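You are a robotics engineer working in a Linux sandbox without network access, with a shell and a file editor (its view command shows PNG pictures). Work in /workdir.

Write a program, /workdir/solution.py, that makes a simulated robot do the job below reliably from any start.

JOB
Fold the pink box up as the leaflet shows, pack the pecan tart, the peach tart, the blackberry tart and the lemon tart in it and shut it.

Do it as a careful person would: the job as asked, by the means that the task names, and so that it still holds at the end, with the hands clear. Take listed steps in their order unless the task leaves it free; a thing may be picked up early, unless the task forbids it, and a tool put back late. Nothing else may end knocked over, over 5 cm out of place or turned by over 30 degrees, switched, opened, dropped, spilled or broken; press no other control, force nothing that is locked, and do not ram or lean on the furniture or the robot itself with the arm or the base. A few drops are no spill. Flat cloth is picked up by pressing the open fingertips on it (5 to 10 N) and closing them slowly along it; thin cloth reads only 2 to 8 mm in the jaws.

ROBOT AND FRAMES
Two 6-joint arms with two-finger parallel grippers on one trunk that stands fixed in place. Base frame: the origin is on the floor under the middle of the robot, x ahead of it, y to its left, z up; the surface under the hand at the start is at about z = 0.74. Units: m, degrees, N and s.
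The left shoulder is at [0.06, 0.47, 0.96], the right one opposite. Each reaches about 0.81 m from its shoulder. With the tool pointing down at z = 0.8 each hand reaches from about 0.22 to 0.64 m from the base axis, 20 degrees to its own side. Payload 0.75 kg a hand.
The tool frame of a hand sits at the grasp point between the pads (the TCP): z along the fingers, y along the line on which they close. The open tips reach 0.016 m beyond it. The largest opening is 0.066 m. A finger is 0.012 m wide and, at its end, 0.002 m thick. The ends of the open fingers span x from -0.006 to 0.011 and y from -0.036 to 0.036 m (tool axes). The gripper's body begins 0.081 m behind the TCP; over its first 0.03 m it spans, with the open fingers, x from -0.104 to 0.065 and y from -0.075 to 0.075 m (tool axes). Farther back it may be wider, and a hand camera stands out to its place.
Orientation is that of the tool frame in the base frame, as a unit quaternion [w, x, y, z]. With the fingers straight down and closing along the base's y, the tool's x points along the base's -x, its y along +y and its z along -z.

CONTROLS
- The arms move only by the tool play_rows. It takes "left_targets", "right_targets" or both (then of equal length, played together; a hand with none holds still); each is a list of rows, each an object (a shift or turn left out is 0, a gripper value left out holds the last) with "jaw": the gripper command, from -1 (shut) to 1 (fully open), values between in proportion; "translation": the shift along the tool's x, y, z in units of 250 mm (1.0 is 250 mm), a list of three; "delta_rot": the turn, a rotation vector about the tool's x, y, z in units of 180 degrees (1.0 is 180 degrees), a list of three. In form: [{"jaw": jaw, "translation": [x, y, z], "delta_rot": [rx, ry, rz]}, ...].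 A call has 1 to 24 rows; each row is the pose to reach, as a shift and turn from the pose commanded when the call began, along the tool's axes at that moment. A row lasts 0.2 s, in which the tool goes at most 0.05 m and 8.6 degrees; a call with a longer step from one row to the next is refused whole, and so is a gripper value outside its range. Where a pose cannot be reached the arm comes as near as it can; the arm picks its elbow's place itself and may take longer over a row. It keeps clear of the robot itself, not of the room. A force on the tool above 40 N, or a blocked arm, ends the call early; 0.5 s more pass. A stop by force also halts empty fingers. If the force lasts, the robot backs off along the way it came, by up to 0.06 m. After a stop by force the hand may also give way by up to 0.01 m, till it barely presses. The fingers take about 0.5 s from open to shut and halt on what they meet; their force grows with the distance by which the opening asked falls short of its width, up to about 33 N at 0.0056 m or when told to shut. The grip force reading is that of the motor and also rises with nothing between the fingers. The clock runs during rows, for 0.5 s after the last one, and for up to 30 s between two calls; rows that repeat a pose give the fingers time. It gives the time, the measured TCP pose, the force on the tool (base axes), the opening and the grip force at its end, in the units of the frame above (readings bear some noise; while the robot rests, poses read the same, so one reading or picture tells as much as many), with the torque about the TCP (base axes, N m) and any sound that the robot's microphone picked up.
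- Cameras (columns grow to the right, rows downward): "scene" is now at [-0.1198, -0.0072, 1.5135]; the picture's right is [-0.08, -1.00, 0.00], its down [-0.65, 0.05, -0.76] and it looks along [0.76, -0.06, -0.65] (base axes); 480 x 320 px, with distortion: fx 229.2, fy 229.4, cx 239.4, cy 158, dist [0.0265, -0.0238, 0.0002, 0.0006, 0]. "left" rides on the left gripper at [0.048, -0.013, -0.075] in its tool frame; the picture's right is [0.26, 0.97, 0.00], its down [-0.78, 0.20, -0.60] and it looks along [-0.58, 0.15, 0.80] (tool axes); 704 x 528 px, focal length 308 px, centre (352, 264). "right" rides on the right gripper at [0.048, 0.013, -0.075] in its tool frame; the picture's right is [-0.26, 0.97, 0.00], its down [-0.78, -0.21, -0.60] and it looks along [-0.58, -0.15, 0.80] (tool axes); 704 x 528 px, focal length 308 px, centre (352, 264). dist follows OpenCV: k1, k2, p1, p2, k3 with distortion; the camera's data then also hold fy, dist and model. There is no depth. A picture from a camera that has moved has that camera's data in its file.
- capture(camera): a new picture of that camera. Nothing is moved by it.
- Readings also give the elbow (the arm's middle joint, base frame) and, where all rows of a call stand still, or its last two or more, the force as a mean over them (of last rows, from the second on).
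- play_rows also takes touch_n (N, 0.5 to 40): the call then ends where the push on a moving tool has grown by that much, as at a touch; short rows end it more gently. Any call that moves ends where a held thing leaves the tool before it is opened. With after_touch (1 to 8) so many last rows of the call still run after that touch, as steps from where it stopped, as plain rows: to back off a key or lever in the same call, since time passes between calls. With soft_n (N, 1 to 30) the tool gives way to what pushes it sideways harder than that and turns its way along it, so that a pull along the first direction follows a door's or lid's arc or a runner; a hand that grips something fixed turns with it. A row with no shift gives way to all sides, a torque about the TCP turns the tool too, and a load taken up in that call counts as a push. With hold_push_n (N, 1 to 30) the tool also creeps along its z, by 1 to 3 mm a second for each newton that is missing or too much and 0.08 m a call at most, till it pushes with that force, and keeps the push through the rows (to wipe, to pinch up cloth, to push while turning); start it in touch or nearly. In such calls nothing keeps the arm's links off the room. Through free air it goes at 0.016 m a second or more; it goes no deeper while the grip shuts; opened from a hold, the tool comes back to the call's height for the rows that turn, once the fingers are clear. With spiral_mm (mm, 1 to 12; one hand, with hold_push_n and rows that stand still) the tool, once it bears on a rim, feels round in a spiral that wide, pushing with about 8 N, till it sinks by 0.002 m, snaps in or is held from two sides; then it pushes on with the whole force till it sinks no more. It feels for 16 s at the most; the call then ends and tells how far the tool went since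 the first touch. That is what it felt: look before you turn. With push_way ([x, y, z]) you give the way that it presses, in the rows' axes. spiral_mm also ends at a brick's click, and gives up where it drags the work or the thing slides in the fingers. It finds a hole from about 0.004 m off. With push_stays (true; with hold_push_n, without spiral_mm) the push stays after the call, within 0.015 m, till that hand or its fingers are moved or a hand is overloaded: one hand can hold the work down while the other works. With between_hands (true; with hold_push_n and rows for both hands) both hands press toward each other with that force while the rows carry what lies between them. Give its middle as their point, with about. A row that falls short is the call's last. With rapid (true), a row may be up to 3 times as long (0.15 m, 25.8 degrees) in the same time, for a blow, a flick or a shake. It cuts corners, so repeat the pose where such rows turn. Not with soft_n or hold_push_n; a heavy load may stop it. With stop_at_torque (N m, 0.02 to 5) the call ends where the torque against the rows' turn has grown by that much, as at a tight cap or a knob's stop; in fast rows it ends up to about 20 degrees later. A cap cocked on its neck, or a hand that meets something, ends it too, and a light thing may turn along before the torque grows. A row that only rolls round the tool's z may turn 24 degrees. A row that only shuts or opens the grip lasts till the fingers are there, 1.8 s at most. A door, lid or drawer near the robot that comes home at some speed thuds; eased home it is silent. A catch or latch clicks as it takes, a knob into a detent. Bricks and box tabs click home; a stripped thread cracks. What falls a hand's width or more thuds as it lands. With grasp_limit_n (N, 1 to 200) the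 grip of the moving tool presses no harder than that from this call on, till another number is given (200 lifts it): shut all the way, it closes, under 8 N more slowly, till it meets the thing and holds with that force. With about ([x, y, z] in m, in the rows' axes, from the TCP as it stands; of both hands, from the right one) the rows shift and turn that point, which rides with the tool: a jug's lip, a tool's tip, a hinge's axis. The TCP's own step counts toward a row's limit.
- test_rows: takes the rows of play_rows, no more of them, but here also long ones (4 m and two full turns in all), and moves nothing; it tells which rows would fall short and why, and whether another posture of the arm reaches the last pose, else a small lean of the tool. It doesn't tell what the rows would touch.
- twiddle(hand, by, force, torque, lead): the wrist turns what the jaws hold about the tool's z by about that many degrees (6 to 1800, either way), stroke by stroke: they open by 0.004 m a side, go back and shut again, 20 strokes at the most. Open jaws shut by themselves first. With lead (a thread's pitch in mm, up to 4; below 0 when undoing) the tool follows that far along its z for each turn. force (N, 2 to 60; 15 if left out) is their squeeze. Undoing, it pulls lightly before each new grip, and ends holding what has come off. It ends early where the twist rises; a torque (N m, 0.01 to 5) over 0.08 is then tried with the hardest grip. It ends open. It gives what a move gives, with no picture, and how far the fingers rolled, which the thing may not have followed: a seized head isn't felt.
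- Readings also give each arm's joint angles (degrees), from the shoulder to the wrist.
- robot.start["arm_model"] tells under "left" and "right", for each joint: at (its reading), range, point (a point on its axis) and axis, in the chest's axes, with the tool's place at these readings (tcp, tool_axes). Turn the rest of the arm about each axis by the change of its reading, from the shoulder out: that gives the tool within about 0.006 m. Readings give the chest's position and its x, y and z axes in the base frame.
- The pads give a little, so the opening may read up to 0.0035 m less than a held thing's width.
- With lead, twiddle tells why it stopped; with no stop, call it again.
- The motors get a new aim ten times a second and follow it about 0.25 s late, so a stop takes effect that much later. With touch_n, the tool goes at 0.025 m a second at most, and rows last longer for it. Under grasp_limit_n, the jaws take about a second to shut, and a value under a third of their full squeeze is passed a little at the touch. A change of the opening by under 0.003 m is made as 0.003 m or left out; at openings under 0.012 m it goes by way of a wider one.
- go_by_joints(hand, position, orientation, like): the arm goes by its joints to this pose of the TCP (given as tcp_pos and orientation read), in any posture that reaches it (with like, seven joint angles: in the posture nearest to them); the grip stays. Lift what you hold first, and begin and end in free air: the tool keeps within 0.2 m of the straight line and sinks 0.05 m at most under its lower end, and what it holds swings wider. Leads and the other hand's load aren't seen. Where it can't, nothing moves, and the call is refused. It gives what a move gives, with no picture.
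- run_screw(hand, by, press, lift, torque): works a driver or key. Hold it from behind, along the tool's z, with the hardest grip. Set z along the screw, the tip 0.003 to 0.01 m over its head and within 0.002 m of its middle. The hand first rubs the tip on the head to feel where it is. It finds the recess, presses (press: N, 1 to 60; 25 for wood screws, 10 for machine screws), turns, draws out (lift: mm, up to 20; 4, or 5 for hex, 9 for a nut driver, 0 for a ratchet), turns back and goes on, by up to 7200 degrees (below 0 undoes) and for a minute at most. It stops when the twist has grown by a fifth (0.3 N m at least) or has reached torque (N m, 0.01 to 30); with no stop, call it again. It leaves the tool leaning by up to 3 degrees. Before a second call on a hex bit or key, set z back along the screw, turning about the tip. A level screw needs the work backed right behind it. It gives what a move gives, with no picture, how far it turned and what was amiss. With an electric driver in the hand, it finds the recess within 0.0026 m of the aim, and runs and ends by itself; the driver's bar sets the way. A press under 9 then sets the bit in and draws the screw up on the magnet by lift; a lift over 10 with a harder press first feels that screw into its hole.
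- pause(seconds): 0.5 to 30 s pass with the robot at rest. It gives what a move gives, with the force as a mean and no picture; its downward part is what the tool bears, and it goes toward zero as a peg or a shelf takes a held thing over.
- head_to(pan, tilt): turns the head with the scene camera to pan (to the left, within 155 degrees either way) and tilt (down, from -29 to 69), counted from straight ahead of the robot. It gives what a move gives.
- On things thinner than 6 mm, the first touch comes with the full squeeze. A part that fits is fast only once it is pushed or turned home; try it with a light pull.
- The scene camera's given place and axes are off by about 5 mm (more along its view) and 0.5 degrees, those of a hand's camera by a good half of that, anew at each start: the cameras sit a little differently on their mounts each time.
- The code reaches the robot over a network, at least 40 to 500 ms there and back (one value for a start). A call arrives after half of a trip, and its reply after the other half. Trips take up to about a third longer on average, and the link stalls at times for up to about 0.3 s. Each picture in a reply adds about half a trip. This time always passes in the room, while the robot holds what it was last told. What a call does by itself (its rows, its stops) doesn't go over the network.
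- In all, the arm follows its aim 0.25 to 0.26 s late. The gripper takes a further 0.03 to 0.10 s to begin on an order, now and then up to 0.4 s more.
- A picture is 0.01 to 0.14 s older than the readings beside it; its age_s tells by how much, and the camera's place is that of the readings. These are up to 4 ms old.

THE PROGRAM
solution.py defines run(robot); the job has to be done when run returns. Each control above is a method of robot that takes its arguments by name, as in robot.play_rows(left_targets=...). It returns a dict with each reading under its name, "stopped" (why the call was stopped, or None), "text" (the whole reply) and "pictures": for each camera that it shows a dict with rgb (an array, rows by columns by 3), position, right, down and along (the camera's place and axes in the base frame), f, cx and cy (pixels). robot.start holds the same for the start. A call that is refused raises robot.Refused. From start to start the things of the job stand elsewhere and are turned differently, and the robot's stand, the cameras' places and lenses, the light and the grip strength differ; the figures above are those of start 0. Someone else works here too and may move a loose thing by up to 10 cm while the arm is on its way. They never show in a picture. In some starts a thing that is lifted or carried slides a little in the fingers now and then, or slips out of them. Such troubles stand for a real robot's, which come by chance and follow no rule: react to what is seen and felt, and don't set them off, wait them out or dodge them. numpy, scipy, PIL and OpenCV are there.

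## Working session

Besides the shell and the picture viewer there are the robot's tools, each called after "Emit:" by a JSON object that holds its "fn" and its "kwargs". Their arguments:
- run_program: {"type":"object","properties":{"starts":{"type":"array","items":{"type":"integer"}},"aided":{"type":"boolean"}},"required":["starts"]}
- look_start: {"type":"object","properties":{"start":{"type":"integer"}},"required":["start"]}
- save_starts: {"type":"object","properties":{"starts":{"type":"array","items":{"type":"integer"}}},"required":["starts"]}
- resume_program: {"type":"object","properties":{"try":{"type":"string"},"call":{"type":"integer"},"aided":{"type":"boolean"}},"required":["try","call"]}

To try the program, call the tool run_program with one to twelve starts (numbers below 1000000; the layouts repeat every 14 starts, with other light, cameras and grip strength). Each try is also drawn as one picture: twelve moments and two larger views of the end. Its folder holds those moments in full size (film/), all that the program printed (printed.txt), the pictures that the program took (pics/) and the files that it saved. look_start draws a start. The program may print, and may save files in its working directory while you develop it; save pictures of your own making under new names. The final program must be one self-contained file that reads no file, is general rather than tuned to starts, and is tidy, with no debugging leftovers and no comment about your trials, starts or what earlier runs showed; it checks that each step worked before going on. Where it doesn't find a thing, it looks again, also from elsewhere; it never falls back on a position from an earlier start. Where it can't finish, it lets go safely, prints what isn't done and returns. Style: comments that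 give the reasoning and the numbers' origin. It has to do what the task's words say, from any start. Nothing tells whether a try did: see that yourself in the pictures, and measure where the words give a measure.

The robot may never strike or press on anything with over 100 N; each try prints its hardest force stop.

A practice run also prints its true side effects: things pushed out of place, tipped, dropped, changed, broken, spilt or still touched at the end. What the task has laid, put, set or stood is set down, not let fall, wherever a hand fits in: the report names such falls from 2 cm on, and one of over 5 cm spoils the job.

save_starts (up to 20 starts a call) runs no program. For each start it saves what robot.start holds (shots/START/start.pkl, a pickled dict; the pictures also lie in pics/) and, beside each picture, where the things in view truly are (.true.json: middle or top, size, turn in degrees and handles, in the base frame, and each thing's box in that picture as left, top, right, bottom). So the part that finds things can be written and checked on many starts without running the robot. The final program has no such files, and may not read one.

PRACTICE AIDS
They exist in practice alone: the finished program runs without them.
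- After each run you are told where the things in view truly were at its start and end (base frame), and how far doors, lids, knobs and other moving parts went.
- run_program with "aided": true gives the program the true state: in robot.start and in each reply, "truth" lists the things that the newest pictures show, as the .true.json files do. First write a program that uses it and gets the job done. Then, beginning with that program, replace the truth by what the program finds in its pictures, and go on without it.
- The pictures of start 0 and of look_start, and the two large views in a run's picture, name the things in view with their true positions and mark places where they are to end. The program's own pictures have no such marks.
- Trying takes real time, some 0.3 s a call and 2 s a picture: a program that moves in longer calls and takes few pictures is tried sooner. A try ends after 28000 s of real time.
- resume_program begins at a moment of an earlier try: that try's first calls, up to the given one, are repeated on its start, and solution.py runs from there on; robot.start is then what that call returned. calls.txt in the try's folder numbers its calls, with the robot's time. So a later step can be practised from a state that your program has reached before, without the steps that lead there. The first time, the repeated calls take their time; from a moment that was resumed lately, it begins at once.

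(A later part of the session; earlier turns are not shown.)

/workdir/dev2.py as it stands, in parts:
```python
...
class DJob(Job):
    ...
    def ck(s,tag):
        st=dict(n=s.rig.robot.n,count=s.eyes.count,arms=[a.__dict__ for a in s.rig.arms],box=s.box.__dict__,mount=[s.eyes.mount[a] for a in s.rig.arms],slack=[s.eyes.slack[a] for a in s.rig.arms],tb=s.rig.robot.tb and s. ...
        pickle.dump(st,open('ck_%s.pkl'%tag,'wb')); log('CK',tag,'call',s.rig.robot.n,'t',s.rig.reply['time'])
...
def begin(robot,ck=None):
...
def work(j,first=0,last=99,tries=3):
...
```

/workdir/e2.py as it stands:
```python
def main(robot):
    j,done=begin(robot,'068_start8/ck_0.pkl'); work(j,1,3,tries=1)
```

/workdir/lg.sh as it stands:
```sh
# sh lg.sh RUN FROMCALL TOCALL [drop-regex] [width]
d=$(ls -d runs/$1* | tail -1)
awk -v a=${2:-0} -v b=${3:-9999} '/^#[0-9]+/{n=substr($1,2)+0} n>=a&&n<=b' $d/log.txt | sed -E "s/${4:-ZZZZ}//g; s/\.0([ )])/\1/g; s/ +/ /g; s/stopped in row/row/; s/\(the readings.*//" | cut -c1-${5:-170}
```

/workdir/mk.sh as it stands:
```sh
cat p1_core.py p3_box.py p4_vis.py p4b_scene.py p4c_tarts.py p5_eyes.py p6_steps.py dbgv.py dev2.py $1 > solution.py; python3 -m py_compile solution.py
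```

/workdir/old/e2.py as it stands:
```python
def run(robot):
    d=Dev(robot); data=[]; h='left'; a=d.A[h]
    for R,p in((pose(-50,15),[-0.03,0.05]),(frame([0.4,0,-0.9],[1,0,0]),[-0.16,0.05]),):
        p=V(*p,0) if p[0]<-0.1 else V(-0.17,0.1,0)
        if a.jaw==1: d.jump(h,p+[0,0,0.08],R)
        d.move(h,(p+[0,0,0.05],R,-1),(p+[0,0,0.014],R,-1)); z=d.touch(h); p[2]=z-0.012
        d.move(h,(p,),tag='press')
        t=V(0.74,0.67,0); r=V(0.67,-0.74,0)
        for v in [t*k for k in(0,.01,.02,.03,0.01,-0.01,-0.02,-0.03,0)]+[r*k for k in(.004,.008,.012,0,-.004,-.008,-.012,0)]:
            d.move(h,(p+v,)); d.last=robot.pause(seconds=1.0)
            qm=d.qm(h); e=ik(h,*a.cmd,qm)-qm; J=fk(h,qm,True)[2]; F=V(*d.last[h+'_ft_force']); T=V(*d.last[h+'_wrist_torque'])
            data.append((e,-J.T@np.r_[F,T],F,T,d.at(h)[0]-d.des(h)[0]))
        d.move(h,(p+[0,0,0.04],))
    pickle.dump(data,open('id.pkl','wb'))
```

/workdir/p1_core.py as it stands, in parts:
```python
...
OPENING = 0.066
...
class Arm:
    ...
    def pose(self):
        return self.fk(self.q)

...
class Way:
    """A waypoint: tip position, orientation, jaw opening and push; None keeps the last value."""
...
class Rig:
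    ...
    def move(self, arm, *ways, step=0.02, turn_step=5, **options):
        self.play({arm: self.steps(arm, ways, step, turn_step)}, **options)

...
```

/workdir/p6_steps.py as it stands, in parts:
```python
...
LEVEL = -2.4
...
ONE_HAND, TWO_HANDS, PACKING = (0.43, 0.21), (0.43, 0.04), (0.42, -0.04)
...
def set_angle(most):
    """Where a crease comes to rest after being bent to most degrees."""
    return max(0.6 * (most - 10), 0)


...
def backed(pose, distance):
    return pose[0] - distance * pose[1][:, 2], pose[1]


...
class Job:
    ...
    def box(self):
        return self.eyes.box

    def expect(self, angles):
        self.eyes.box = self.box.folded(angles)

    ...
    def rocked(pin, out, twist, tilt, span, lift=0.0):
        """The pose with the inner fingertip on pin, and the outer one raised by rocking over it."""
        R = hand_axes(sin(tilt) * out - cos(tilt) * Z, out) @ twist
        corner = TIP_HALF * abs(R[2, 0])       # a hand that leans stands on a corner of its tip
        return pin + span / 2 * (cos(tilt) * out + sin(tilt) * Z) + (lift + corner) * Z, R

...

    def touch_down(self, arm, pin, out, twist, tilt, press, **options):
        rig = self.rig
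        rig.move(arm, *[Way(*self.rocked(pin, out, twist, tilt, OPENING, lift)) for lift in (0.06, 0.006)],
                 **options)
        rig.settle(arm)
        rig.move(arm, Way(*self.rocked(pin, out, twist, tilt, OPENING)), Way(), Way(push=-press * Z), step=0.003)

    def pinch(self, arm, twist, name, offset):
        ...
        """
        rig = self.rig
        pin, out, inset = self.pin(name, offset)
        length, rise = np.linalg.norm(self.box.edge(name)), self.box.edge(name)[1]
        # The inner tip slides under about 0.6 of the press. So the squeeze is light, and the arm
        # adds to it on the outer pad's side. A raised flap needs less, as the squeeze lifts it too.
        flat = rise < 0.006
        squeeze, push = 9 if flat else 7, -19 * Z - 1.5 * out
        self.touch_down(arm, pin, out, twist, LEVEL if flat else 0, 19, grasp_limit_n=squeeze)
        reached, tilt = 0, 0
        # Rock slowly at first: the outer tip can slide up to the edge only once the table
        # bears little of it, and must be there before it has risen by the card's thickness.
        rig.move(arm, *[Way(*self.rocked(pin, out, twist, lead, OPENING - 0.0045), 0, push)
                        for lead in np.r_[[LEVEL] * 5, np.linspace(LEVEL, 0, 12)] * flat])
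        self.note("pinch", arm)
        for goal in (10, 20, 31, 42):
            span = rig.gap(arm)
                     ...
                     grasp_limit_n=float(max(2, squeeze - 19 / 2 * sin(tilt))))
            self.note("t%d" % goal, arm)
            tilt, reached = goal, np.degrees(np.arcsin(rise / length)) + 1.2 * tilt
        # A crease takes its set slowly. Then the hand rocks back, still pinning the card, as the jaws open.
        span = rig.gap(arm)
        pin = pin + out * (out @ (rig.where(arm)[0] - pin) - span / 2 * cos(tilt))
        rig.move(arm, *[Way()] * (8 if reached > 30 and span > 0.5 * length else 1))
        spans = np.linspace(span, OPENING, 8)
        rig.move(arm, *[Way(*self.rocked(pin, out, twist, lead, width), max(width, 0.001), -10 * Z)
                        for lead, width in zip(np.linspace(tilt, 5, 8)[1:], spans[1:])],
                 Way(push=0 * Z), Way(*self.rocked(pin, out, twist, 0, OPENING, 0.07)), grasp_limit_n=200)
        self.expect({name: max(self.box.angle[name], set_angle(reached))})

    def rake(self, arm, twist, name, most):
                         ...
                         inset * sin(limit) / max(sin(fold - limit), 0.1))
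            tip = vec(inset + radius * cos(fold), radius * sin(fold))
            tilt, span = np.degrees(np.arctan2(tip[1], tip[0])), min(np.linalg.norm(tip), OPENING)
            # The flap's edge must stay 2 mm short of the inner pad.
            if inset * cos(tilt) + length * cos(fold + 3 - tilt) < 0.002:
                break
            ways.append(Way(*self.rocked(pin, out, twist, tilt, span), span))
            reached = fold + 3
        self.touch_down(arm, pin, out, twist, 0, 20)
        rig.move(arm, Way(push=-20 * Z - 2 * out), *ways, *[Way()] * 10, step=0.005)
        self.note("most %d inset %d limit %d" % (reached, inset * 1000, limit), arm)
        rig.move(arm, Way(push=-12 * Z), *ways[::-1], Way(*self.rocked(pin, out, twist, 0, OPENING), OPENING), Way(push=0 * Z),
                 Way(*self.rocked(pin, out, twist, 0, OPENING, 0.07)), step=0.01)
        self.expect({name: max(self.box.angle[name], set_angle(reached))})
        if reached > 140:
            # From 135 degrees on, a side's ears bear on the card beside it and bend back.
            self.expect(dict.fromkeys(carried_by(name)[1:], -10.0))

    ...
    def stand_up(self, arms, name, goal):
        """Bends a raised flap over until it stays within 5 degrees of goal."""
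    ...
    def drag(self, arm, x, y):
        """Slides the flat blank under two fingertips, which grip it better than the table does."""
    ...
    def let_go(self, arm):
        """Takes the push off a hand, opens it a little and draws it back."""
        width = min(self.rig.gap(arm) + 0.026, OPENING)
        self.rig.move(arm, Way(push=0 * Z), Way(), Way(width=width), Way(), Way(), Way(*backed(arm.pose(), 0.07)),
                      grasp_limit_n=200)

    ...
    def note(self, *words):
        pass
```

Emit:
{"fn": "resume_program", "kwargs": {"try": "069_start8", "call": 30, "aided": true}}

```text
start 8: the program ran to its end; ended at 147 s after 54 calls; force stops 0; side effects: none; picture: runs/073_start8/film.png
truly, at the start (base frame, m): pink box middle [0.445, 0.049, 0.741], turned 1.0 degrees; pecan tart middle [0.453, -0.267, 0.755], turned -179.0 degrees; pink box inside top [0.445, 0.051, 0.743], turned 1.0 degrees; peach tart middle [0.371, -0.269, 0.755], turned -142.0 degrees; blackberry tart middle [0.455, -0.357, 0.755], turned -105.0 degrees; lemon tart middle [0.373, -0.359, 0.755], turned -68.0 degrees; small baking sheet middle [0.413, -0.313, 0.744], turned -179.0 degrees; pink box left side middle [0.343, 0.048, 0.741], turned to -0.0 degrees (shut 90.0, open 0.0); pink box left front ear middle [0.344, -0.059, 0.741], turned to -0.0 degrees (shut 90.0, open 0.0); pink box left back ear middle [0.342, 0.155, 0.741], turned to 0.0 degrees (shut 90.0, open 0.0); pink box front wall middle [0.446, -0.058, 0.741], turned to -0.0 degrees (shut 90.0, open 0.0); pink box wall top middle [0.446, -0.087, 0.741], turned to -0.0 degrees (shut 90.0, open 0.0); pink box inner wall middle [0.446, -0.115, 0.741], turned to 0.0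 degrees (shut 90.0, open 0.0); pink box back wall middle [0.444, 0.157, 0.741], turned to -0.0 degrees (shut 90.0, open 0.0); pink box left lid wing middle [0.351, 0.261, 0.741], turned to 0.0 degrees (shut 90.0, open 0.0); pink box right side middle [0.547, 0.05, 0.741], turned to -0.0 degrees (shut 90.0, open 0.0)
truly, at the end (base frame, m): pink box middle [0.441, 0.187, 0.741], turned 0.0 degrees; pecan tart middle [0.453, -0.267, 0.755], turned -179.0 degrees; pink box inside top [0.441, 0.189, 0.743], turned 0.0 degrees; peach tart middle [0.371, -0.269, 0.755], turned -142.0 degrees; blackberry tart middle [0.455, -0.357, 0.755], turned -105.0 degrees; lemon tart middle [0.373, -0.359, 0.755], turned -68.0 degrees; pink box left side middle [0.349, 0.187, 0.762], turned to 51.5 degrees (shut 90.0, open 0.0); pink box left front ear middle [0.349, 0.079, 0.761], turned to -0.0 degrees (shut 90.0, open 0.0); pink box front wall middle [0.442, 0.08, 0.742], turned to 0.0 degrees (shut 90.0, open 0.0); pink box back wall middle [0.441, 0.294, 0.741], turned to -0.0 degrees (shut 90.0, open 0.0); pink box wall top middle [0.442, 0.051, 0.742], turned to 0.0 degrees (shut 90.0, open 0.0); pink box inner wall middle [0.442, 0.022, 0.742], turned to 0.0 degrees (shut 90.0, open 0.0); pink box right side middle [0.543, 0.188, 0.742], turned to 0.3 degrees (shut 90.0, open 0.0); pink box right front ear middle [0.544, 0.08, 0.742], turned to 0.2 degrees (shut 90.0, open 0.0); pink box left lid wing middle [0.348, 0.399, 0.742], turned to 0.2 degrees (shut 90.0, open 0.0); pink box right back ear middle [0.543, 0.294, 0.742], turned to 0.4 degrees (shut 90.0, open 0.0)
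truly, parts that move: pink box left side turns from 90 (shut) to 0 (open) degrees: -0 at the start, -0 to 101.4 on the way, 51.5 at the end; pink box left front ear turns from 90 (shut) to 0 (open) degrees: -0 at the start, -0 to -0 on the way, -0 at the end; pink box left back ear turns from 90 (shut) to 0 (open) degrees: 0 at the start, 0 to 0.3 on the way, 0.2 at the end; pink box front wall turns from 90 (shut) to 0 (open) degrees: -0 at the start, -0 to 0.2 on the way, 0 at the end; pink box wall top turns from 90 (shut) to 0 (open) degrees: -0 at the start, -0 to -0 on the way, 0 at the end; pink box inner wall turns from 90 (shut) to 0 (open) degrees: 0 at the start, 0 to 0 on the way, 0 at the end; pink box back wall turns from 90 (shut) to 0 (open) degrees: -0 at the start, -0 to 0.2 on the way, -0 at the end; pink box left lid wing turns from 90 (shut) to 0 (open) degrees: 0 at the start, 0 to 0.2 on the way, 0.2 at the end
```

```bash
cd /workdir && sh lg.sh 073 0 999 'sup [0-9/]+|BE[+-]=-?[0-9]+' 150 | grep -vE "^LOOK|t10|t31|pinch " | head -60
```

```text
#37 t20 L e[-0.6 1.1 -0.5] F[-10 4 20] w58.9 (429 187 0) S-=26
#39 t42 L e[-0.3 0.7 0. ] F[-15 6 28] w53.4 (430 187 0) S-=48
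#40 held L e[-0.1 0.7 0. ] F[-13 5 27] w53.4 (430 187 0) S-=48
#41 back 36 55.2 L e[ 1.8 0.1 -0.5] F[ 5 -5 9] w53 (431 186 0) S-=22
#42 back 31 57 L e[ 1.6 0.1 -0.1] F[ 3 -2 9] w56.2 (431 186 0) S-=22
#43 back 26 58.8 L e[ 1.5 0.2 -0.4] F[ 4 -3 7] w58.1 (431 186 0) S-=22
#44 back 20 60.6 L e[ 1.4 0.2 -0.2] F[ 3 -3 9] w60.5 (431 186 0) S-=22
#45 back 15 62.4 L e[ 1.5 0.1 -0.2] F[ 4 -3 7] w62.8 (431 186 0) S-=22
#46 back 10 64.2 L e[ 2.1 -0. -0.2] F[ 5 -4 3] w63.6 (431 186 0) S-=22
#47 back 5 66 L e[ 1.6 -0.1 -0.5] F[ 5 -4 4] w65.9 (431 186 0) S-=22
#55 t20 L e[-1.4 -0.1 -0.7] F[-9 4 21] w53.8 (430 187 0) S-=47
#57 t42 L e[-0.4 0.3 0. ] F[-12 4 28] w47.2 (431 187 0) S-=70
#58 held L e[-0.1 0.2 0. ] F[-12 4 27] w47.2 (431 186 0) S-=70
#59 back 36 49.9 L e[ 0.5 -0.3 -0. ] F[ 2 -1 11] w48.8 (438 186 0) S-=46
#60 back 31 52.6 L e[ 0.9 -0.4 -0.3] F[ 3 -4 9] w51.1 (438 186 0) S-=37
#61 back 26 55.3 L e[ 0.5 -0.6 -0.2] F[ 3 -2 8] w54.2 (439 186 0) S-=37
#62 back 20 57.9 L e[ 1. -0.4 -0.4] F[ 4 -3 7] w56.6 (439 186 0) S-=37
#63 back 15 60.6 L e[ 0.7 -0.4 -0.3] F[ 4 -4 7] w60.5 (439 186 0) S-=36
#64 back 10 63.3 L e[ 1.3 -0.6 -0.6] F[ 4 -4 4] w62.8 (439 186 0) S-=36
#65 back 5 66 L e[ 1.6 -0.8 -0.7] F[ 4 -4 5] w65.9 (439 186 0) S-=36
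#73 t20 L e[ 5.6 2.3 -3.3] F[-4 0 13] w17.2 (437 187 0) S-=101
#74 held L e[ 5.5 2.3 -3.6] F[-1 -2 13] w17.2 (437 187 0) S-=101
#75 back 17 24.2 L e[ 1.4 1.9 -0.1] F[ 4 -2 7] w23.8 (439 187 0) S-=93
#76 back 15 31.1 L e[ 3.2 1.2 -0.4] F[ 6 -4 6] w30.8 (441 186 0) S-=82
#77 back 13 38.1 L e[ 4.6 0.9 -0.4] F[ 6 -5 5] w38.2 (442 186 0) S-=72
#78 back 11 45.1 L e[ 5.9 0.7 -0.1] F[ 9 -5 4] w45.6 (443 186 0) S-=60
#79 back 9 52.1 L e[ 6.1 1.1 -0.6] F[ 8 -6 3] w51.9 (443 186 0) S-=52
#80 back 7 59 L e[ 5.5 1.9 -0.8] F[ 8 -6 3] w59.3 (443 187 0) S-=52
#81 back 5 66 L e[ 6.1 1.7 -0.3] F[ 7 -4 4] w65.9 (443 187 0) S-=52
```

```bash
cd /workdir && python3 - <<'E'
s=open('p6_steps.py').read()
s=s.replace('''max(width, 0.001), -10 * Z)
                        for lead, width in zip(np.linspace(tilt, 5, 8)[1:], spans[1:])],
                 Way(push=0 * Z), Way(*self.rocked(pin, out, twist, 0, OPENING, 0.07)), grasp_limit_n=200)''','''width, -15 * Z)
                        for lead, width in zip(np.linspace(tilt, 5, 8)[1:], spans[1:])],
                 Way(push=0 * Z), Way(*self.rocked(pin, out, twist, 0, OPENING, 0.07)))''')
s=s.replace("self.touch_down(arm, pin, out, twist, 0, 20)","self.touch_down(arm, pin, out, twist, 0, 20, 200)")
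s=s.replace("self.touch_down(arm, pin, out, twist, LEVEL if flat else 0, 19, grasp_limit_n=squeeze)","self.touch_down(arm, pin, out, twist, LEVEL if flat else 0, 19, squeeze)")
s=s.replace("def touch_down(self, arm, pin, out, twist, tilt, press, **options):","def touch_down(self, arm, pin, out, twist, tilt, press, squeeze):")
s=s.replace('''for lift in (0.06, 0.006)],
                 **options)''','''for lift in (0.06, 0.006)],
                 grasp_limit_n=squeeze)''')
s=s.replace('''        self.rig.move(arm, Way(push=0 * Z), Way(), Way(width=width), Way(), Way(), Way(*backed(arm.pose(), 0.07)),
                      grasp_limit_n=200)''','''        self.rig.move(arm, Way(push=0 * Z), Way(), Way(width=width), Way(), Way(), Way(*backed(arm.pose(), 0.07)))''')
open('p6_steps.py','w').write(s)
E
sh mk.sh e2.py
```

```text
(no output)
```

Emit:
{"fn": "resume_program", "kwargs": {"try": "068_start8", "call": 23, "aided": true}}

```text
start 8: the program ran to its end; ended at 233 s after 97 calls; force stops 1, the hardest at 40 N; side effects: none; picture: runs/074_start8/film.png
truly, at the start (base frame, m): pink box middle [0.445, 0.049, 0.741], turned 1.0 degrees; pecan tart middle [0.453, -0.267, 0.755], turned -179.0 degrees; pink box inside top [0.445, 0.051, 0.743], turned 1.0 degrees; peach tart middle [0.371, -0.269, 0.755], turned -142.0 degrees; blackberry tart middle [0.455, -0.357, 0.755], turned -105.0 degrees; lemon tart middle [0.373, -0.359, 0.755], turned -68.0 degrees; small baking sheet middle [0.413, -0.313, 0.744], turned -179.0 degrees; pink box left side middle [0.343, 0.048, 0.741], turned to -0.0 degrees (shut 90.0, open 0.0); pink box left front ear middle [0.344, -0.059, 0.741], turned to -0.0 degrees (shut 90.0, open 0.0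); pink box left back ear middle [0.342, 0.155, 0.741], turned to 0.0 degrees (shut 90.0, open 0.0); pink box front wall middle [0.446, -0.058, 0.741], turned to -0.0 degrees (shut 90.0, open 0.0); pink box wall top middle [0.446, -0.087, 0.741], turned to -0.0 degrees (shut 90.0, open 0.0); pink box inner wall middle [0.446, -0.115, 0.741], turned to 0.0 degrees (shut 90.0, open 0.0); pink box back wall middle [0.444, 0.157, 0.741], turned to -0.0 degrees (shut 90.0, open 0.0); pink box left lid wing middle [0.351, 0.261, 0.741], turned to 0.0 degrees (shut 90.0, open 0.0); pink box right side middle [0.547, 0.05, 0.741], turned to -0.0 degrees (shut 90.0, open 0.0)
truly, at the end (base frame, m): pink box middle [0.391, 0.2, 0.741], turned 3.0 degrees; pecan tart middle [0.453, -0.267, 0.755], turned -179.0 degrees; pink box inside top [0.391, 0.202, 0.743], turned 3.0 degrees; peach tart middle [0.371, -0.269, 0.755], turned -142.0 degrees; blackberry tart middle [0.455, -0.357, 0.755], turned -105.0 degrees; lemon tart middle [0.373, -0.359, 0.755], turned -68.0 degrees; pink box lid middle [0.379, 0.409, 0.741], turned to 0.0 degrees (shut 90.0, open 0.0); pink box left lid wing middle [0.287, 0.407, 0.742], turned to 0.1 degrees (shut 90.0, open 0.0); pink box lid flap middle [0.373, 0.506, 0.741], turned to 0.0 degrees (shut 90.0, open 0.0); pink box right lid wing middle [0.47, 0.417, 0.742], turned to 0.3 degrees (shut 90.0, open 0.0); pink box back wall middle [0.384, 0.307, 0.741], turned to -0.0 degrees (shut 90.0, open 0.0); small baking sheet middle [0.413, -0.313, 0.744], turned -179.0 degrees; pink box right back ear middle [0.474, 0.312, 0.763], turned to 0.3 degrees (shut 90.0, open 0.0); pink box left side middle [0.301, 0.195, 0.763], turned to 57.7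 degrees (shut 90.0, open 0.0); pink box right side middle [0.481, 0.205, 0.763], turned to 57.9 degrees (shut 90.0, open 0.0); pink box left front ear middle [0.307, 0.088, 0.763], turned to 0.3 degrees (shut 90.0, open 0.0)
truly, parts that move: pink box left side turns from 90 (shut) to 0 (open) degrees: -0 at the start, -0 to 114.5 on the way, 57.7 at the end; pink box left front ear turns from 90 (shut) to 0 (open) degrees: -0 at the start, -0 to 0.3 on the way, 0.3 at the end; pink box left back ear turns from 90 (shut) to 0 (open) degrees: 0 at the start, 0 to 0.4 on the way, 0.3 at the end; pink box front wall turns from 90 (shut) to 0 (open) degrees: -0 at the start, -0 to 0.7 on the way, 0.1 at the end; pink box wall top turns from 90 (shut) to 0 (open) degrees: -0 at the start, -0.1 to -0 on the way, -0.1 at the end; pink box inner wall turns from 90 (shut) to 0 (open) degrees: 0 at the start, 0 to 0 on the way, -0 at the end; pink box back wall turns from 90 (shut) to 0 (open) degrees: -0 at the start, -0 to 0.2 on the way, -0 at the end; pink box left lid wing turns from 90 (shut) to 0 (open) degrees: 0 at the start, 0 to 0.1 on the way, 0.1 at the end
```

```bash
cd /workdir && sh lg.sh 074 0 999 'sup [0-9/]+|BE[+-]=-?[0-9]+' 150 | grep -vE "^LOOK|t10|t31|pinch " | head -100
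```

```text
#43 t20 L e[-1.4 1.8 -0.5] F[11 -4 15] w59.7 (425 201 3) S+=27
#45 t42 L e[-15. 2.8 -17.7] F[ 1 -1 9] w0 (424 201 4) S+=21
#54 t20 L e[-1.2 1.6 -0.8] F[10 -5 15] w56.2 (416 201 4) S+=40
#56 t42 L e[0.3 2.6 0.2] F[ 7 -2 20] w48.8 (410 201 5) S+=60
#65 t20 L e[-5. 1.5 -2.3] F[ 6 -1 16] w39 (409 201 5) S+=79
#78 t20 L e[-0.3 1.1 -0.5] F[-9 4 22] w58.9 (403 201 4) S+=58 S-=26
#80 t42 L e[-4.2 1.2 -1. ] F[-13 2 26] w49.9 (404 200 4) S+=58 S-=45
#91 t20 L e[-1.8 -1.9 -1.1] F[-9 2 21] w52.6 (407 199 4) S+=58 S-=43
#93 t42 L e[-1.7 -1.2 -0. ] F[-12 3 28] w46.4 (408 199 3) S+=58 S-=65
#104 t20 L e[ 4.7 0.8 -2.4] F[-2 -2 12] w30 (408 200 3) S+=57 S-=88
 STOP 116 row 11 (left hand): the force on the tool passed its limit at 40 N 
 resync F [0.7, 0.2, 2.4] [ 4.1 -3.1 6.9]
TROUBLE #116 raise the sides : the arm was stopped: row 11 (left hand): the force on the tool passed its limit at 40 N 
#117 state (407 201 4) S+=92 S-=58
GAVE UP raise the sides
 anchor 118 left [ 0.6 -0.9 0.8]
```

```bash
cd /workdir && cp p6_steps.py /tmp/p6.py && python3 - <<'E'
s=open('p6_steps.py').read()
s=s.replace('''        rig.move(arm, Way(push=-20 * Z - 2 * out), *ways, *[Way()] * 10, step=0.005)
''','''        rig.move(arm, Way(push=-20 * Z - 2 * out)); self.note("lean %d" % np.degrees(np.arcsin(twist[0, 2])), arm)
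        for k in range(0, len(ways), 2):
            rig.move(arm, *ways[k:k + 2], step=0.005); self.note("w %.1f tilt %d" % (arm.width * 1000, np.degrees(np.arcsin(abs(arm.pose()[1][2, 1])))), arm)
''')
open('p6_steps.py','w').write(s)
E
cat > e3.py <<'E'
def main(robot):
    j,done=begin(robot,'069_start8/ck_p.pkl'); j.drag(j.left,*ONE_HAND); j.ck('q'); j.stand_up([j.left],'side+',86)
E
sh mk.sh e3.py; cp /tmp/p6.py p6_steps.py
```

```text
(no output)
```

Emit:
{"fn": "resume_program", "kwargs": {"try": "069_start8", "call": 113, "aided": true}}

```text
start 8: the program ran to its end; ended at 296 s after 43 calls; force stops 0; side effects: none; picture: runs/075_start8/film.png
truly, at the start (base frame, m): pink box middle [0.445, 0.049, 0.741], turned 1.0 degrees; pecan tart middle [0.453, -0.267, 0.755], turned -179.0 degrees; pink box inside top [0.445, 0.051, 0.743], turned 1.0 degrees; peach tart middle [0.371, -0.269, 0.755], turned -142.0 degrees; blackberry tart middle [0.455, -0.357, 0.755], turned -105.0 degrees; lemon tart middle [0.373, -0.359, 0.755], turned -68.0 degrees; small baking sheet middle [0.413, -0.313, 0.744], turned -179.0 degrees; pink box left side middle [0.343, 0.048, 0.741], turned to -0.0 degrees (shut 90.0, open 0.0); pink box left front ear middle [0.344, -0.059, 0.741], turned to -0.0 degrees (shut 90.0, open 0.0); pink box left back ear middle [0.342, 0.155, 0.741], turned to 0.0 degrees (shut 90.0, open 0.0); pink box front wall middle [0.446, -0.058, 0.741], turned to -0.0 degrees (shut 90.0, open 0.0); pink box wall top middle [0.446, -0.087, 0.741], turned to -0.0 degrees (shut 90.0, open 0.0); pink box inner wall middle [0.446, -0.115, 0.741], turned to 0.0 degrees (shut 90.0, open 0.0); pink box back wall middle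 [0.444, 0.157, 0.741], turned to -0.0 degrees (shut 90.0, open 0.0); pink box left lid wing middle [0.351, 0.261, 0.741], turned to 0.0 degrees (shut 90.0, open 0.0); pink box right side middle [0.547, 0.05, 0.741], turned to -0.0 degrees (shut 90.0, open 0.0)
truly, at the end (base frame, m): pink box middle [0.409, 0.199, 0.741], turned 4.0 degrees; pecan tart middle [0.453, -0.267, 0.755], turned -179.0 degrees; pink box inside top [0.409, 0.201, 0.743], turned 4.0 degrees; peach tart middle [0.371, -0.269, 0.755], turned -142.0 degrees; blackberry tart middle [0.455, -0.357, 0.755], turned -105.0 degrees; lemon tart middle [0.373, -0.359, 0.755], turned -68.0 degrees; pink box right back ear middle [0.483, 0.312, 0.766], turned to -4.6 degrees (shut 90.0, open 0.0); pink box right side middle [0.489, 0.205, 0.767], turned to 81.9 degrees (shut 90.0, open 0.0); pink box back wall middle [0.401, 0.306, 0.742], turned to 0.0 degrees (shut 90.0, open 0.0); pink box right front ear middle [0.5, 0.098, 0.766], turned to -4.6 degrees (shut 90.0, open 0.0); pink box right lid wing middle [0.485, 0.418, 0.742], turned to 0.3 degrees (shut 90.0, open 0.0); pink box left back ear middle [0.308, 0.299, 0.76], turned to 0.2 degrees (shut 90.0, open 0.0); pink box left side middle [0.316, 0.192, 0.76], turned to 47.1 degrees (shut 90.0, open 0.0); pink box lid middle [0.393, 0.408, 0.742], turned to -0.0 degrees (shut 90.0, open 0.0); pink box front wall middle [0.418, 0.092, 0.742], turned to 0.2 degrees (shut 90.0, open 0.0); pink box wall top middle [0.42, 0.064, 0.742], turned to -0.0 degrees (shut 90.0, open 0.0)
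truly, parts that move: pink box left side turns from 90 (shut) to 0 (open) degrees: -0 at the start, -0 to 91.6 on the way, 47.1 at the end; pink box left front ear turns from 90 (shut) to 0 (open) degrees: -0 at the start, -0 to 0.2 on the way, 0.1 at the end; pink box left back ear turns from 90 (shut) to 0 (open) degrees: 0 at the start, 0 to 0.3 on the way, 0.2 at the end; pink box front wall turns from 90 (shut) to 0 (open) degrees: -0 at the start, -0 to 0.5 on the way, 0.2 at the end; pink box wall top turns from 90 (shut) to 0 (open) degrees: -0 at the start, -0 to -0 on the way, -0 at the end; pink box inner wall turns from 90 (shut) to 0 (open) degrees: 0 at the start, 0 to 0 on the way, -0 at the end; pink box back wall turns from 90 (shut) to 0 (open) degrees: -0 at the start, -0 to 0.3 on the way, 0 at the end; pink box left lid wing turns from 90 (shut) to 0 (open) degrees: 0 at the start, 0 to 0.2 on the way, 0.2 at the end
```

```bash
cd /workdir && sh lg.sh 075 0 999 'sup [0-9/]+|BE[+-]=-?[0-9]+' 150 | grep -vE "^LOOK|t10|t31|pinch " | head -60
```

```text
CK q call 118 t 236.0
#124 lean 0 L e[-0.3 -0.2 -0.9] F[ 7 0 20] w64.7 (422 199 5) S+=56 S-=47
#125 w 66 tilt 18 L e[-2.5 2. -1.4] F[10 -4 16] w64.4 (420 199 5) S+=64 S-=47
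#126 w 63.4 tilt 27 L e[-1.3 2.3 -0.5] F[ 9 -3 16] w64 (420 199 5) S+=71 S-=47
#127 w 58.6 tilt 35 L e[-1.9 2.3 -0.4] F[ 4 0 22] w57.3 (420 199 5) S+=86 S-=47
#128 w 48.1 tilt 40 L e[-1. 1.8 -0.4] F[ 5 0 25] w46.4 (420 199 5) S+=101 S-=47
#129 w 38.1 tilt 40 L e[-0.2 1.8 -0.3] F[ 6 -2 24] w36.7 (420 199 5) S+=112 S-=47
#130 w 31 tilt 39 L e[-0.6 1.5 -0.7] F[ 7 -2 22] w28.1 (420 199 5) S+=121 S-=47
#131 w 24.9 tilt 40 L e[ 0.8 2. -0.3] F[ 7 1 22] w23.4 (419 199 5) S+=128 S-=47 FE+=-1
#132 w 18.8 tilt 39 L e[1.8 2.2 0.5] F[10 -4 21] w19.1 (419 199 5) S+=138 S-=47 FE+=-6
 STOP 133 row 1 (left hand): the held thing left the tool; the commanded pose is now the measured one
 resync F [1.1, 0.1, 2.8] [ 2.2 -2.1 5.3]
#133 w 17.4 tilt 39 L e[3.6 2.6 1.9] F[1 0 3] w17.9 (417 200 5) S+=132 S-=47 FE+=-1
#133 most 153 inset 33 limit 40 L e[3.6 2.6 1.9] F[1 0 3] w17.9 (417 200 5) S+=132 S-=47 FE+=-1
 anchor 135 left [-0.9 0.4 0.8]
#143 lean 0 L e[-0.6 0.3 -0.8] F[ 4 0 19] w64.4 (414 199 5) S+=77 S-=47 FE+=-1
#144 w 66 tilt 10 L e[-1. 1.3 -1.2] F[ 9 -4 15] w64 (414 199 5) S+=78 S-=47 FE+=-1
#145 w 66 tilt 16 L e[-1.2 1.7 -1.2] F[10 -4 14] w64 (414 199 5) S+=84 S-=47 FE+=-1
#146 w 66 tilt 24 L e[-1.2 2.4 -1.1] F[ 9 -4 16] w63.6 (413 199 5) S+=90 S-=47 FE+=-1
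#147 w 64.4 tilt 34 L e[-0.5 2.9 -0.6] F[ 7 -2 16] w63.6 (413 199 5) S+=96 S-=47 FE+=-1
#148 w 55.5 tilt 39 L e[-0.6 2.3 -0.6] F[ 7 -1 21] w53.8 (413 200 5) S+=110 S-=47 FE+=-1
#149 w 45.2 tilt 40 L e[ 0.4 2.3 -0.3] F[ 7 -1 22] w44.9 (413 200 5) S+=119 S-=47 FE+=-1
#150 w 36.4 tilt 39 L e[ 0.9 2.1 -0.2] F[ 8 -1 22] w35.1 (413 200 5) S+=132 S-=47 FE+=-1
#151 w 27.5 tilt 39 L e[3.3 2.6 1. ] F[10 -1 23] w28.5 (413 200 5) S+=140 S-=47 FE+=-11
#152 w 25.4 tilt 39 L e[3.9 2.8 1.6] F[11 -1 26] w19.9 (411 200 4) S+=146 S-=47 FE+=-20
#152 most 153 inset 48 limit 40 L e[3.9 2.8 1.6] F[11 -1 26] w19.9 (411 200 4) S+=146 S-=47 FE+=-20
```

```bash
cd /workdir && python3 - <<'E'
s=open('p6_steps.py').read()
assert "*ways, *[Way()] * 10, step=0.005)" in s
s=s.replace("rig.move(arm, Way(push=-20 * Z - 2 * out), *ways, *[Way()] * 10, step=0.005)","rig.move(arm, Way(push=-18 * Z - 2 * out), *ways, *[Way()] * 10, step=0.002, turn_step=2.5)")
s=s.replace("self.touch_down(arm, pin, out, twist, 0, 20, 200)","self.touch_down(arm, pin, out, twist, 0, 18, 200)")
open('p6_steps.py','w').write(s)
E
cat > e3.py <<'E'
def main(robot):
    j,done=begin(robot,'075_start8/ck_q.pkl'); work(j,1,3,tries=1)
E
sh mk.sh e3.py
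```

```text
(no output)
```

Emit:
{"fn": "resume_program", "kwargs": {"try": "075_start8", "call": 118, "aided": true}}

```text
start 8: the program ran to its end; ended at 391 s after 61 calls; force stops 1, the hardest at 40 N; side effects: none; picture: runs/076_start8/film.png
truly, at the start (base frame, m): pink box middle [0.445, 0.049, 0.741], turned 1.0 degrees; pecan tart middle [0.453, -0.267, 0.755], turned -179.0 degrees; pink box inside top [0.445, 0.051, 0.743], turned 1.0 degrees; peach tart middle [0.371, -0.269, 0.755], turned -142.0 degrees; blackberry tart middle [0.455, -0.357, 0.755], turned -105.0 degrees; lemon tart middle [0.373, -0.359, 0.755], turned -68.0 degrees; small baking sheet middle [0.413, -0.313, 0.744], turned -179.0 degrees; pink box left side middle [0.343, 0.048, 0.741], turned to -0.0 degrees (shut 90.0, open 0.0); pink box left front ear middle [0.344, -0.059, 0.741], turned to -0.0 degrees (shut 90.0, open 0.0); pink box left back ear middle [0.342, 0.155, 0.741], turned to 0.0 degrees (shut 90.0, open 0.0); pink box front wall middle [0.446, -0.058, 0.741], turned to -0.0 degrees (shut 90.0, open 0.0); pink box wall top middle [0.446, -0.087, 0.741], turned to -0.0 degrees (shut 90.0, open 0.0); pink box inner wall middle [0.446, -0.115, 0.741], turned to 0.0 degrees (shut 90.0, open 0.0); pink box back wall middle [0.444, 0.157, 0.741], turned to -0.0 degrees (shut 90.0, open 0.0); pink box left lid wing middle [0.351, 0.261, 0.741], turned to 0.0 degrees (shut 90.0, open 0.0); pink box right side middle [0.547, 0.05, 0.741], turned to -0.0 degrees (shut 90.0, open 0.0)
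truly, at the end (base frame, m): pink box middle [0.448, 0.199, 0.742], turned 7.0 degrees; pecan tart middle [0.453, -0.267, 0.755], turned -179.0 degrees; pink box inside top [0.448, 0.201, 0.743], turned 7.0 degrees; peach tart middle [0.371, -0.269, 0.755], turned -142.0 degrees; blackberry tart middle [0.455, -0.357, 0.755], turned -105.0 degrees; lemon tart middle [0.373, -0.359, 0.755], turned -68.0 degrees; pink box left lid wing middle [0.33, 0.398, 0.742], turned to 0.2 degrees (shut 90.0, open 0.0); pink box left back ear middle [0.352, 0.294, 0.767], turned to -9.6 degrees (shut 90.0, open 0.0); pink box lid middle [0.422, 0.407, 0.741], turned to 0.0 degrees (shut 90.0, open 0.0); pink box lid flap middle [0.409, 0.503, 0.742], turned to 0.0 degrees (shut 90.0, open 0.0); small baking sheet middle [0.413, -0.313, 0.744], turned -179.0 degrees; pink box back wall middle [0.434, 0.306, 0.742], turned to -0.0 degrees (shut 90.0, open 0.0); pink box right lid wing middle [0.512, 0.422, 0.742], turned to 0.3 degrees (shut 90.0, open 0.0); pink box right back ear middle [0.517, 0.316, 0.766], turned to -7.3 degrees (shut 90.0, open 0.0); pink box left side middle [0.37, 0.189, 0.767], turned to 85.9 degrees (shut 90.0, open 0.0); pink box right side middle [0.527, 0.209, 0.767], turned to 82.3 degrees (shut 90.0, open 0.0)
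truly, parts that move: pink box left side turns from 90 (shut) to 0 (open) degrees: -0 at the start, -0 to 147.1 on the way, 85.9 at the end; pink box left front ear turns from 90 (shut) to 0 (open) degrees: -0 at the start, -28.3 to 0.2 on the way, -9.6 at the end; pink box left back ear turns from 90 (shut) to 0 (open) degrees: 0 at the start, -28.3 to 0.2 on the way, -9.6 at the end; pink box front wall turns from 90 (shut) to 0 (open) degrees: -0 at the start, -0 to 1 on the way, 0.3 at the end; pink box wall top turns from 90 (shut) to 0 (open) degrees: -0 at the start, -0.1 to -0 on the way, -0.1 at the end; pink box inner wall turns from 90 (shut) to 0 (open) degrees: 0 at the start, -0.1 to 0 on the way, -0.1 at the end; pink box back wall turns from 90 (shut) to 0 (open) degrees: -0 at the start, -0 to 0.2 on the way, -0 at the end; pink box left lid wing turns from 90 (shut) to 0 (open) degrees: 0 at the start, 0 to 0.2 on the way, 0.2 at the end
```

```bash
cd /workdir && sh lg.sh 076 0 999 'sup [0-9/]+|BE[+-]=-?[0-9]+' 150 | grep -vE "^LOOK|t10|t31|pinch " | head -90
```

```text
#124 most 153 inset 32 limit 40 L e[3. 3. 0.5] F[ 9 -2 18] w16 (418 199 5) S+=140 S-=47 FE+=-11 
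 STOP 137 row 19 (left hand): the held thing left the tool; the commanded pose is now the measured one
 resync F [0.1, -0.2, 3.6] [ 2.2 -2. 5. ]
#138 most 153 inset 48 limit 40 L e[2.2 2.8 0.7] F[ 8 -2 18] w24.6 (411 200 4) S+=144 S-=47 FE+=-21 
 anchor 140 left [-1.2 0.5 2.1]
#149 most 142 inset 26 limit 36 L e[-1.9 0.3 0.4] F[-12 2 26] w18.7 (409 199 4) S+=83 S-=130 FE+=-7 
#159 most 153 inset 45 limit 32 L e[-3. 0.8 0.2] F[-15 5 24] w27.7 (413 200 4) S+=83 S-=142 FE+=-7 FE-=-16 
#174 most 163 inset 48 limit 28 L e[-3.5 0.8 0.7] F[-15 4 26] w24.6 (422 200 5) S+=83 S-=147 FE+=-7 FE-=-28 
 STOP 175 row 5 (left hand): the force on the tool passed its limit at 40 N 
 resync F [2.9, -0.8, 5.2] [ 2.4 -1.2 4. ]
TROUBLE #175 raise the sides : the arm was stopped: row 5 (left hand): the force on the tool passed its limit at 40 N 
#176 state (425 200 5) S+=83 S-=135 FE+=-7 FE-=-10 
GAVE UP raise the sides
 anchor 177 left [0.4 0.4 2.1]
```

```bash
cd /workdir && python3 - <<'E'
s=open('p6_steps.py').read()
a=s.index("        rig.move(arm, Way(push=-12 * Z), *ways[::-1]"); b=s.index("        self.expect({name: max(self.box.angle[name], set_angle(reached))})\n        if reached > 140")
s=s[:a]+'''        # The jaws act sooner than the arm does, so only a slow stroke keeps the inner tip in place.
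        rig.move(arm, Way(push=-8 * Z), *ways[::-1], step=0.002)
        rig.move(arm, Way(*self.rocked(pin, out, twist, 0, OPENING), OPENING, 0 * Z),
                 Way(*self.rocked(pin, out, twist, 0, OPENING, 0.07)))
'''+s[b:]
open('p6_steps.py','w').write(s)
E
sh mk.sh e3.py
```

```text
(no output)
```

Emit:
{"fn": "resume_program", "kwargs": {"try": "075_start8", "call": 118, "aided": true}}

```text
start 8: the program ran to its end; ended at 559 s after 148 calls; force stops 0; side effects: tart box front is still touched; tart box inner is still touched; picture: runs/077_start8/film.png
truly, at the start (base frame, m): pink box middle [0.445, 0.049, 0.741], turned 1.0 degrees; pecan tart middle [0.453, -0.267, 0.755], turned -179.0 degrees; pink box inside top [0.445, 0.051, 0.743], turned 1.0 degrees; peach tart middle [0.371, -0.269, 0.755], turned -142.0 degrees; blackberry tart middle [0.455, -0.357, 0.755], turned -105.0 degrees; lemon tart middle [0.373, -0.359, 0.755], turned -68.0 degrees; small baking sheet middle [0.413, -0.313, 0.744], turned -179.0 degrees; pink box left side middle [0.343, 0.048, 0.741], turned to -0.0 degrees (shut 90.0, open 0.0); pink box left front ear middle [0.344, -0.059, 0.741], turned to -0.0 degrees (shut 90.0, open 0.0); pink box left back ear middle [0.342, 0.155, 0.741], turned to 0.0 degrees (shut 90.0, open 0.0); pink box front wall middle [0.446, -0.058, 0.741], turned to -0.0 degrees (shut 90.0, open 0.0); pink box wall top middle [0.446, -0.087, 0.741], turned to -0.0 degrees (shut 90.0, open 0.0); pink box inner wall middle [0.446, -0.115, 0.741], turned to 0.0 degrees (shut 90.0, open 0.0); pink box back wall middle [0.444, 0.157, 0.741], turned to -0.0 degrees (shut 90.0, open 0.0); pink box left lid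 wing middle [0.351, 0.261, 0.741], turned to 0.0 degrees (shut 90.0, open 0.0); pink box right side middle [0.547, 0.05, 0.741], turned to -0.0 degrees (shut 90.0, open 0.0)
truly, at the end (base frame, m): pink box middle [0.429, 0.039, 0.742], turned 0.0 degrees; pecan tart middle [0.453, -0.267, 0.755], turned -179.0 degrees; pink box inside top [0.429, 0.04, 0.743], turned 0.0 degrees; peach tart middle [0.371, -0.269, 0.755], turned -142.0 degrees; blackberry tart middle [0.455, -0.357, 0.755], turned -105.0 degrees; lemon tart middle [0.373, -0.359, 0.755], turned -68.0 degrees; pink box inner wall middle [0.428, -0.037, 0.768], turned to 99.2 degrees (shut 90.0, open 0.0); pink box front wall middle [0.428, -0.043, 0.767], turned to 89.7 degrees (shut 90.0, open 0.0); pink box wall top middle [0.428, -0.04, 0.793], turned to 81.3 degrees (shut 90.0, open 0.0); pink box left front ear middle [0.381, -0.039, 0.767], turned to 89.6 degrees (shut 90.0, open 0.0); pink box left back ear middle [0.348, 0.146, 0.767], turned to -8.4 degrees (shut 90.0, open 0.0); pink box left side middle [0.352, 0.039, 0.767], turned to 89.8 degrees (shut 90.0, open 0.0); pink box right side middle [0.506, 0.038, 0.767], turned to 88.9 degrees (shut 90.0, open 0.0); pink box back wall middle [0.429, 0.146, 0.742], turned to -0.0 degrees (shut 90.0, open 0.0); pink box left lid wing middle [0.338, 0.252, 0.742], turned to 0.2 degrees (shut 90.0, open 0.0); pink box lid middle [0.43, 0.248, 0.742], turned to 0.0 degrees (shut 90.0, open 0.0)
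truly, parts that move: pink box left side turns from 90 (shut) to 0 (open) degrees: -0 at the start, -0 to 145.6 on the way, 89.8 at the end; pink box left front ear turns from 90 (shut) to 0 (open) degrees: -0 at the start, -25.6 to 147.3 on the way, 89.6 at the end; pink box left back ear turns from 90 (shut) to 0 (open) degrees: 0 at the start, -25.5 to 0.2 on the way, -8.4 at the end; pink box front wall turns from 90 (shut) to 0 (open) degrees: -0 at the start, -0 to 90.5 on the way, 89.7 at the end; pink box wall top turns from 90 (shut) to 0 (open) degrees: -0 at the start, -0.1 to 81.3 on the way, 81.3 at the end; pink box inner wall turns from 90 (shut) to 0 (open) degrees: 0 at the start, -0.1 to 111.5 on the way, 99.2 at the end; pink box back wall turns from 90 (shut) to 0 (open) degrees: -0 at the start, -0.2 to 5 on the way, -0 at the end; pink box left lid wing turns from 90 (shut) to 0 (open) degrees: 0 at the start, 0 to 0.2 on the way, 0.2 at the end
```

```bash
cd /workdir; sh lg.sh 077 0 999 'sup [0-9/]+|BE[+-]=-?[0-9]+' 150 | grep -vE "^LOOK|t10|t31|pinch " | head -90
```

```text
#124 most 153 inset 32 limit 40 L e[2.2 3.1 0.7] F[ 7 0 19] w17.5 (417 199 5) S+=137 S-=47 FE+=-5 
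 STOP 135 row 18 (left hand): the held thing left the tool; the commanded pose is now the measured one
 resync F [0.3, 0.3, 2.7] [ 2.7 -2.5 6.1]
#136 most 153 inset 48 limit 40 L e[2.4 2.7 0.9] F[10 -2 17] w25.7 (412 199 5) S+=144 S-=47 FE+=-21 
 anchor 139 left [-1.6 -0.6 0.5]
#148 most 142 inset 26 limit 36 L e[-0.9 0.9 0.2] F[-13 3 24] w19.1 (412 199 4) S+=83 S-=130 FE+=-8 
#159 most 153 inset 46 limit 32 L e[-3.7 0.5 0.2] F[-14 5 26] w27.3 (415 199 4) S+=83 S-=140 FE+=-8 FE-=-12 
#174 most 164 inset 48 limit 28 L e[-4. 0.6 0.6] F[-14 4 25] w23.8 (427 200 5) S+=83 S-=146 FE+=-8 FE-=-26 
#179 DONE raise the sides (432 201 6) S+=83 S-=85 FE+=-8 FE-=-8 
CK 1 call 179 t 385.9
#184 grip L e[-0.2 0.5 -0.5] F[1 0 6] w2 (431 201 6) S+=83 S-=86 FE+=-8 FE-=-8 
#185 carried L e[ 0.9 0.4 -0.1] F[-6 9 1] w2 (431 39 1) S+=83 S-=86 FE+=-8 FE-=-8 
#197 grip L e[-0.1 -1.6 -0. ] F[-3 3 1] w2 (430 38 1) S+=83 S-=85 FE+=-8 FE-=-8 
 anchor 198 right [-0.7 -1.8 5. ]
#203 sweep front ear- 153 R e[ 4.1 -0.4 -0.7] F[-2 -4 2] w0 (430 38 1) S+=83 S-=85 FE+=-8 FE-=147 
#214 grip L e[ 0.4 0.9 -1.7] F[-6 4 3] w2 (431 38 1) S+=86 S-=85 FE+=-8 FE-=83 
#218 sweep front ear+ 153 R e[ 1.3 -3. 0. ] F[-9 -9 3] w0 (430 39 0) S+=86 S-=85 FE+=162 FE-=83 
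#222 DONE turn in the front ears (431 35 1) S+=84 S-=85 FE+=91 FE-=83 
CK 2 call 222 t 489.8
#227 grip L e[ 0.7 -1. 0.3] F[-10 5 3] w2 (430 34 1) S+=91 S-=85 FE+=91 FE-=83 
#230 tipped L e[-0.2 -1. 0.2] F[ 5 -4 -1] w2 (429 36 0) S+=92 S-=85 FE+=91 FE-=83 BW=5 TILT5 z0.749
#231 under R e[-3.1 3.7 0.5] F[-4 -5 4] w0 (432 40 -1) S+=92 S-=85 FE+=91 FE-=83 BW=5 TILT5 z0.749
#232 set down R e[-3.9 5.4 -0. ] F[-5 -6 2] w0 (431 41 -1) S+=92 S-=85 FE+=91 FE-=83 FW=8 IW=3
#233 up R e[-4. 5.7 0.2] F[ 2 0 -7] w0 (431 41 -1) S+=92 S-=85 FE+=91 FE-=83 FW=11 IW=5
#234 up R e[-4.1 3.7 -1.4] F[ 0 -1 -7] w0 (431 41 -1) S+=92 S-=85 FE+=91 FE-=83 FW=14 IW=6
#235 up R e[-3.8 1. -2.5] F[-2 -4 -5] w0 (432 41 -1) S+=92 S-=85 FE+=91 FE-=83 FW=15 IW=11
#236 up R e[-2.7 2.1 -0.5] F[-1 -5 -4] w0 (432 41 0) S+=92 S-=85 FE+=91 FE-=83 FW=14 IW=15
#237 up R e[-2.2 2.4 -0.3] F[ 0 -2 -4] w0 (432 41 0) S+=92 S-=85 FE+=91 FE-=83 FW=23 IW=14
#238 up R e[-1.9 3.8 0.9] F[-1 -2 -5] w19.9 (432 41 -1) S+=92 S-=85 FE+=91 FE-=83 FW=40 IW=10
#239 up R e[-1.7 5.8 1.5] F[-6 -8 3] w45.2 (432 41 -1) S+=92 S-=84 FE+=91 FE-=84 FW=61 IW=8
#240 level R e[ 2.6 -0.5 4.1] F[-6 -9 5] w65.5 (432 41 -1) S+=92 S-=85 FE+=92 FE-=98 FW=90 IW=23
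#244 grip L e[ 0.5 -1.3 0.9] F[-6 5 2] w2 (431 43 0) S+=88 S-=91 FE+=92 FE-=90 FW=90 IW=20
#245 level R e[2.7 1.3 3.8] F[-4 -4 4] w65.9 (431 43 0) S+=88 S-=90 FE+=92 FE-=90 FW=90 IW=20
#247 down (-34, 53, 10, 49) R e[ 2.4 -4.3 -0.9] F[-5 -8 3] w49.1 (431 43 0) S+=88 S-=90 FE+=96 FE-=90 FW=87 IW=19
#249 down (-35, 43, 3, 48) R e[ 2. -2.6 0.4] F[-5 -8 4] w49.1 (431 43 0) S+=90 S-=90 FE+=96 FE-=90 FW=90 IW=20
#251 down (-38, 35, 0, 45) R e[ 1.7 -0.9 1. ] F[ -6 -10 5] w44.9 (431 43 0) S+=90 S-=90 FE+=91 FE-=90 FW=89 IW=24
#253 down (-42, 28, -2, 41) R e[0.1 0.4 1.9] F[-6 -8 6] w41 (431 42 0) S+=90 S-=90 FE+=91 FE-=90 FW=89 IW=34
#255 down (-47, 22, -4, 36) R e[-2.5 3.2 0.9] F[-3 -3 4] w36.3 (431 42 0) S+=90 S-=90 FE+=90 FE-=90 FW=89 IW=44
#257 down (-53, 17, -5, 30) R e[-3.7 3.9 0.8] F[-6 -8 4] w29.3 (431 42 0) S+=90 S-=90 FE+=90 FE-=90 FW=89 IW=56
#259 down (-57, 12, -5, 26) R e[-3.1 4.5 2.5] F[1 2 8] w24.6 (431 42 0) S+=90 S-=90 FE+=90 FE-=90 FW=89 IW=63
#260 squeezed R e[0.1 0. 1.8] F[-7 -9 10] w8.6 (432 44 1) S+=89 S-=90 FE+=90 FE-=90 FW=90 IW=110
#261 rock 5 R e[-3.8 4.7 -0.9] F[ 9 13 -5] w8.6 (430 41 -1) S+=89 S-=90 FE+=90 FE-=90 FW=90 IW=112
#262 rock -5 R e[-5.1 3.3 -0.6] F[-6 -8 7] w8.6 (429 40 -1) S+=89 S-=90 FE+=90 FE-=90 FW=90 IW=103
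#263 rock 8 R e[-5.3 4.3 -2.5] F[10 16 -6] w9.7 (429 40 -1) S+=89 S-=90 FE+=90 FE-=90 FW=90 IW=105
 TEXT 264 heard: click, click
#264 rock -8 R e[-5. 2.7 -1.6] F[ -8 -10 7] w9.4 (429 40 -1) S+=89 S-=90 FE+=90 FE-=90 FW=90 IW=99
#265 upright R e[-5.1 4.4 -2.9] F[ 8 14 1] w8.2 (429 40 -1) S+=89 S-=90 FE+=90 FE-=90 FW=90 IW=99
#266 DONE lock the front wall (429 39 0) S+=89 S-=90 FE+=90 FE-=90 FW=90 IW=99
CK 3 call 266 t 559.0
```

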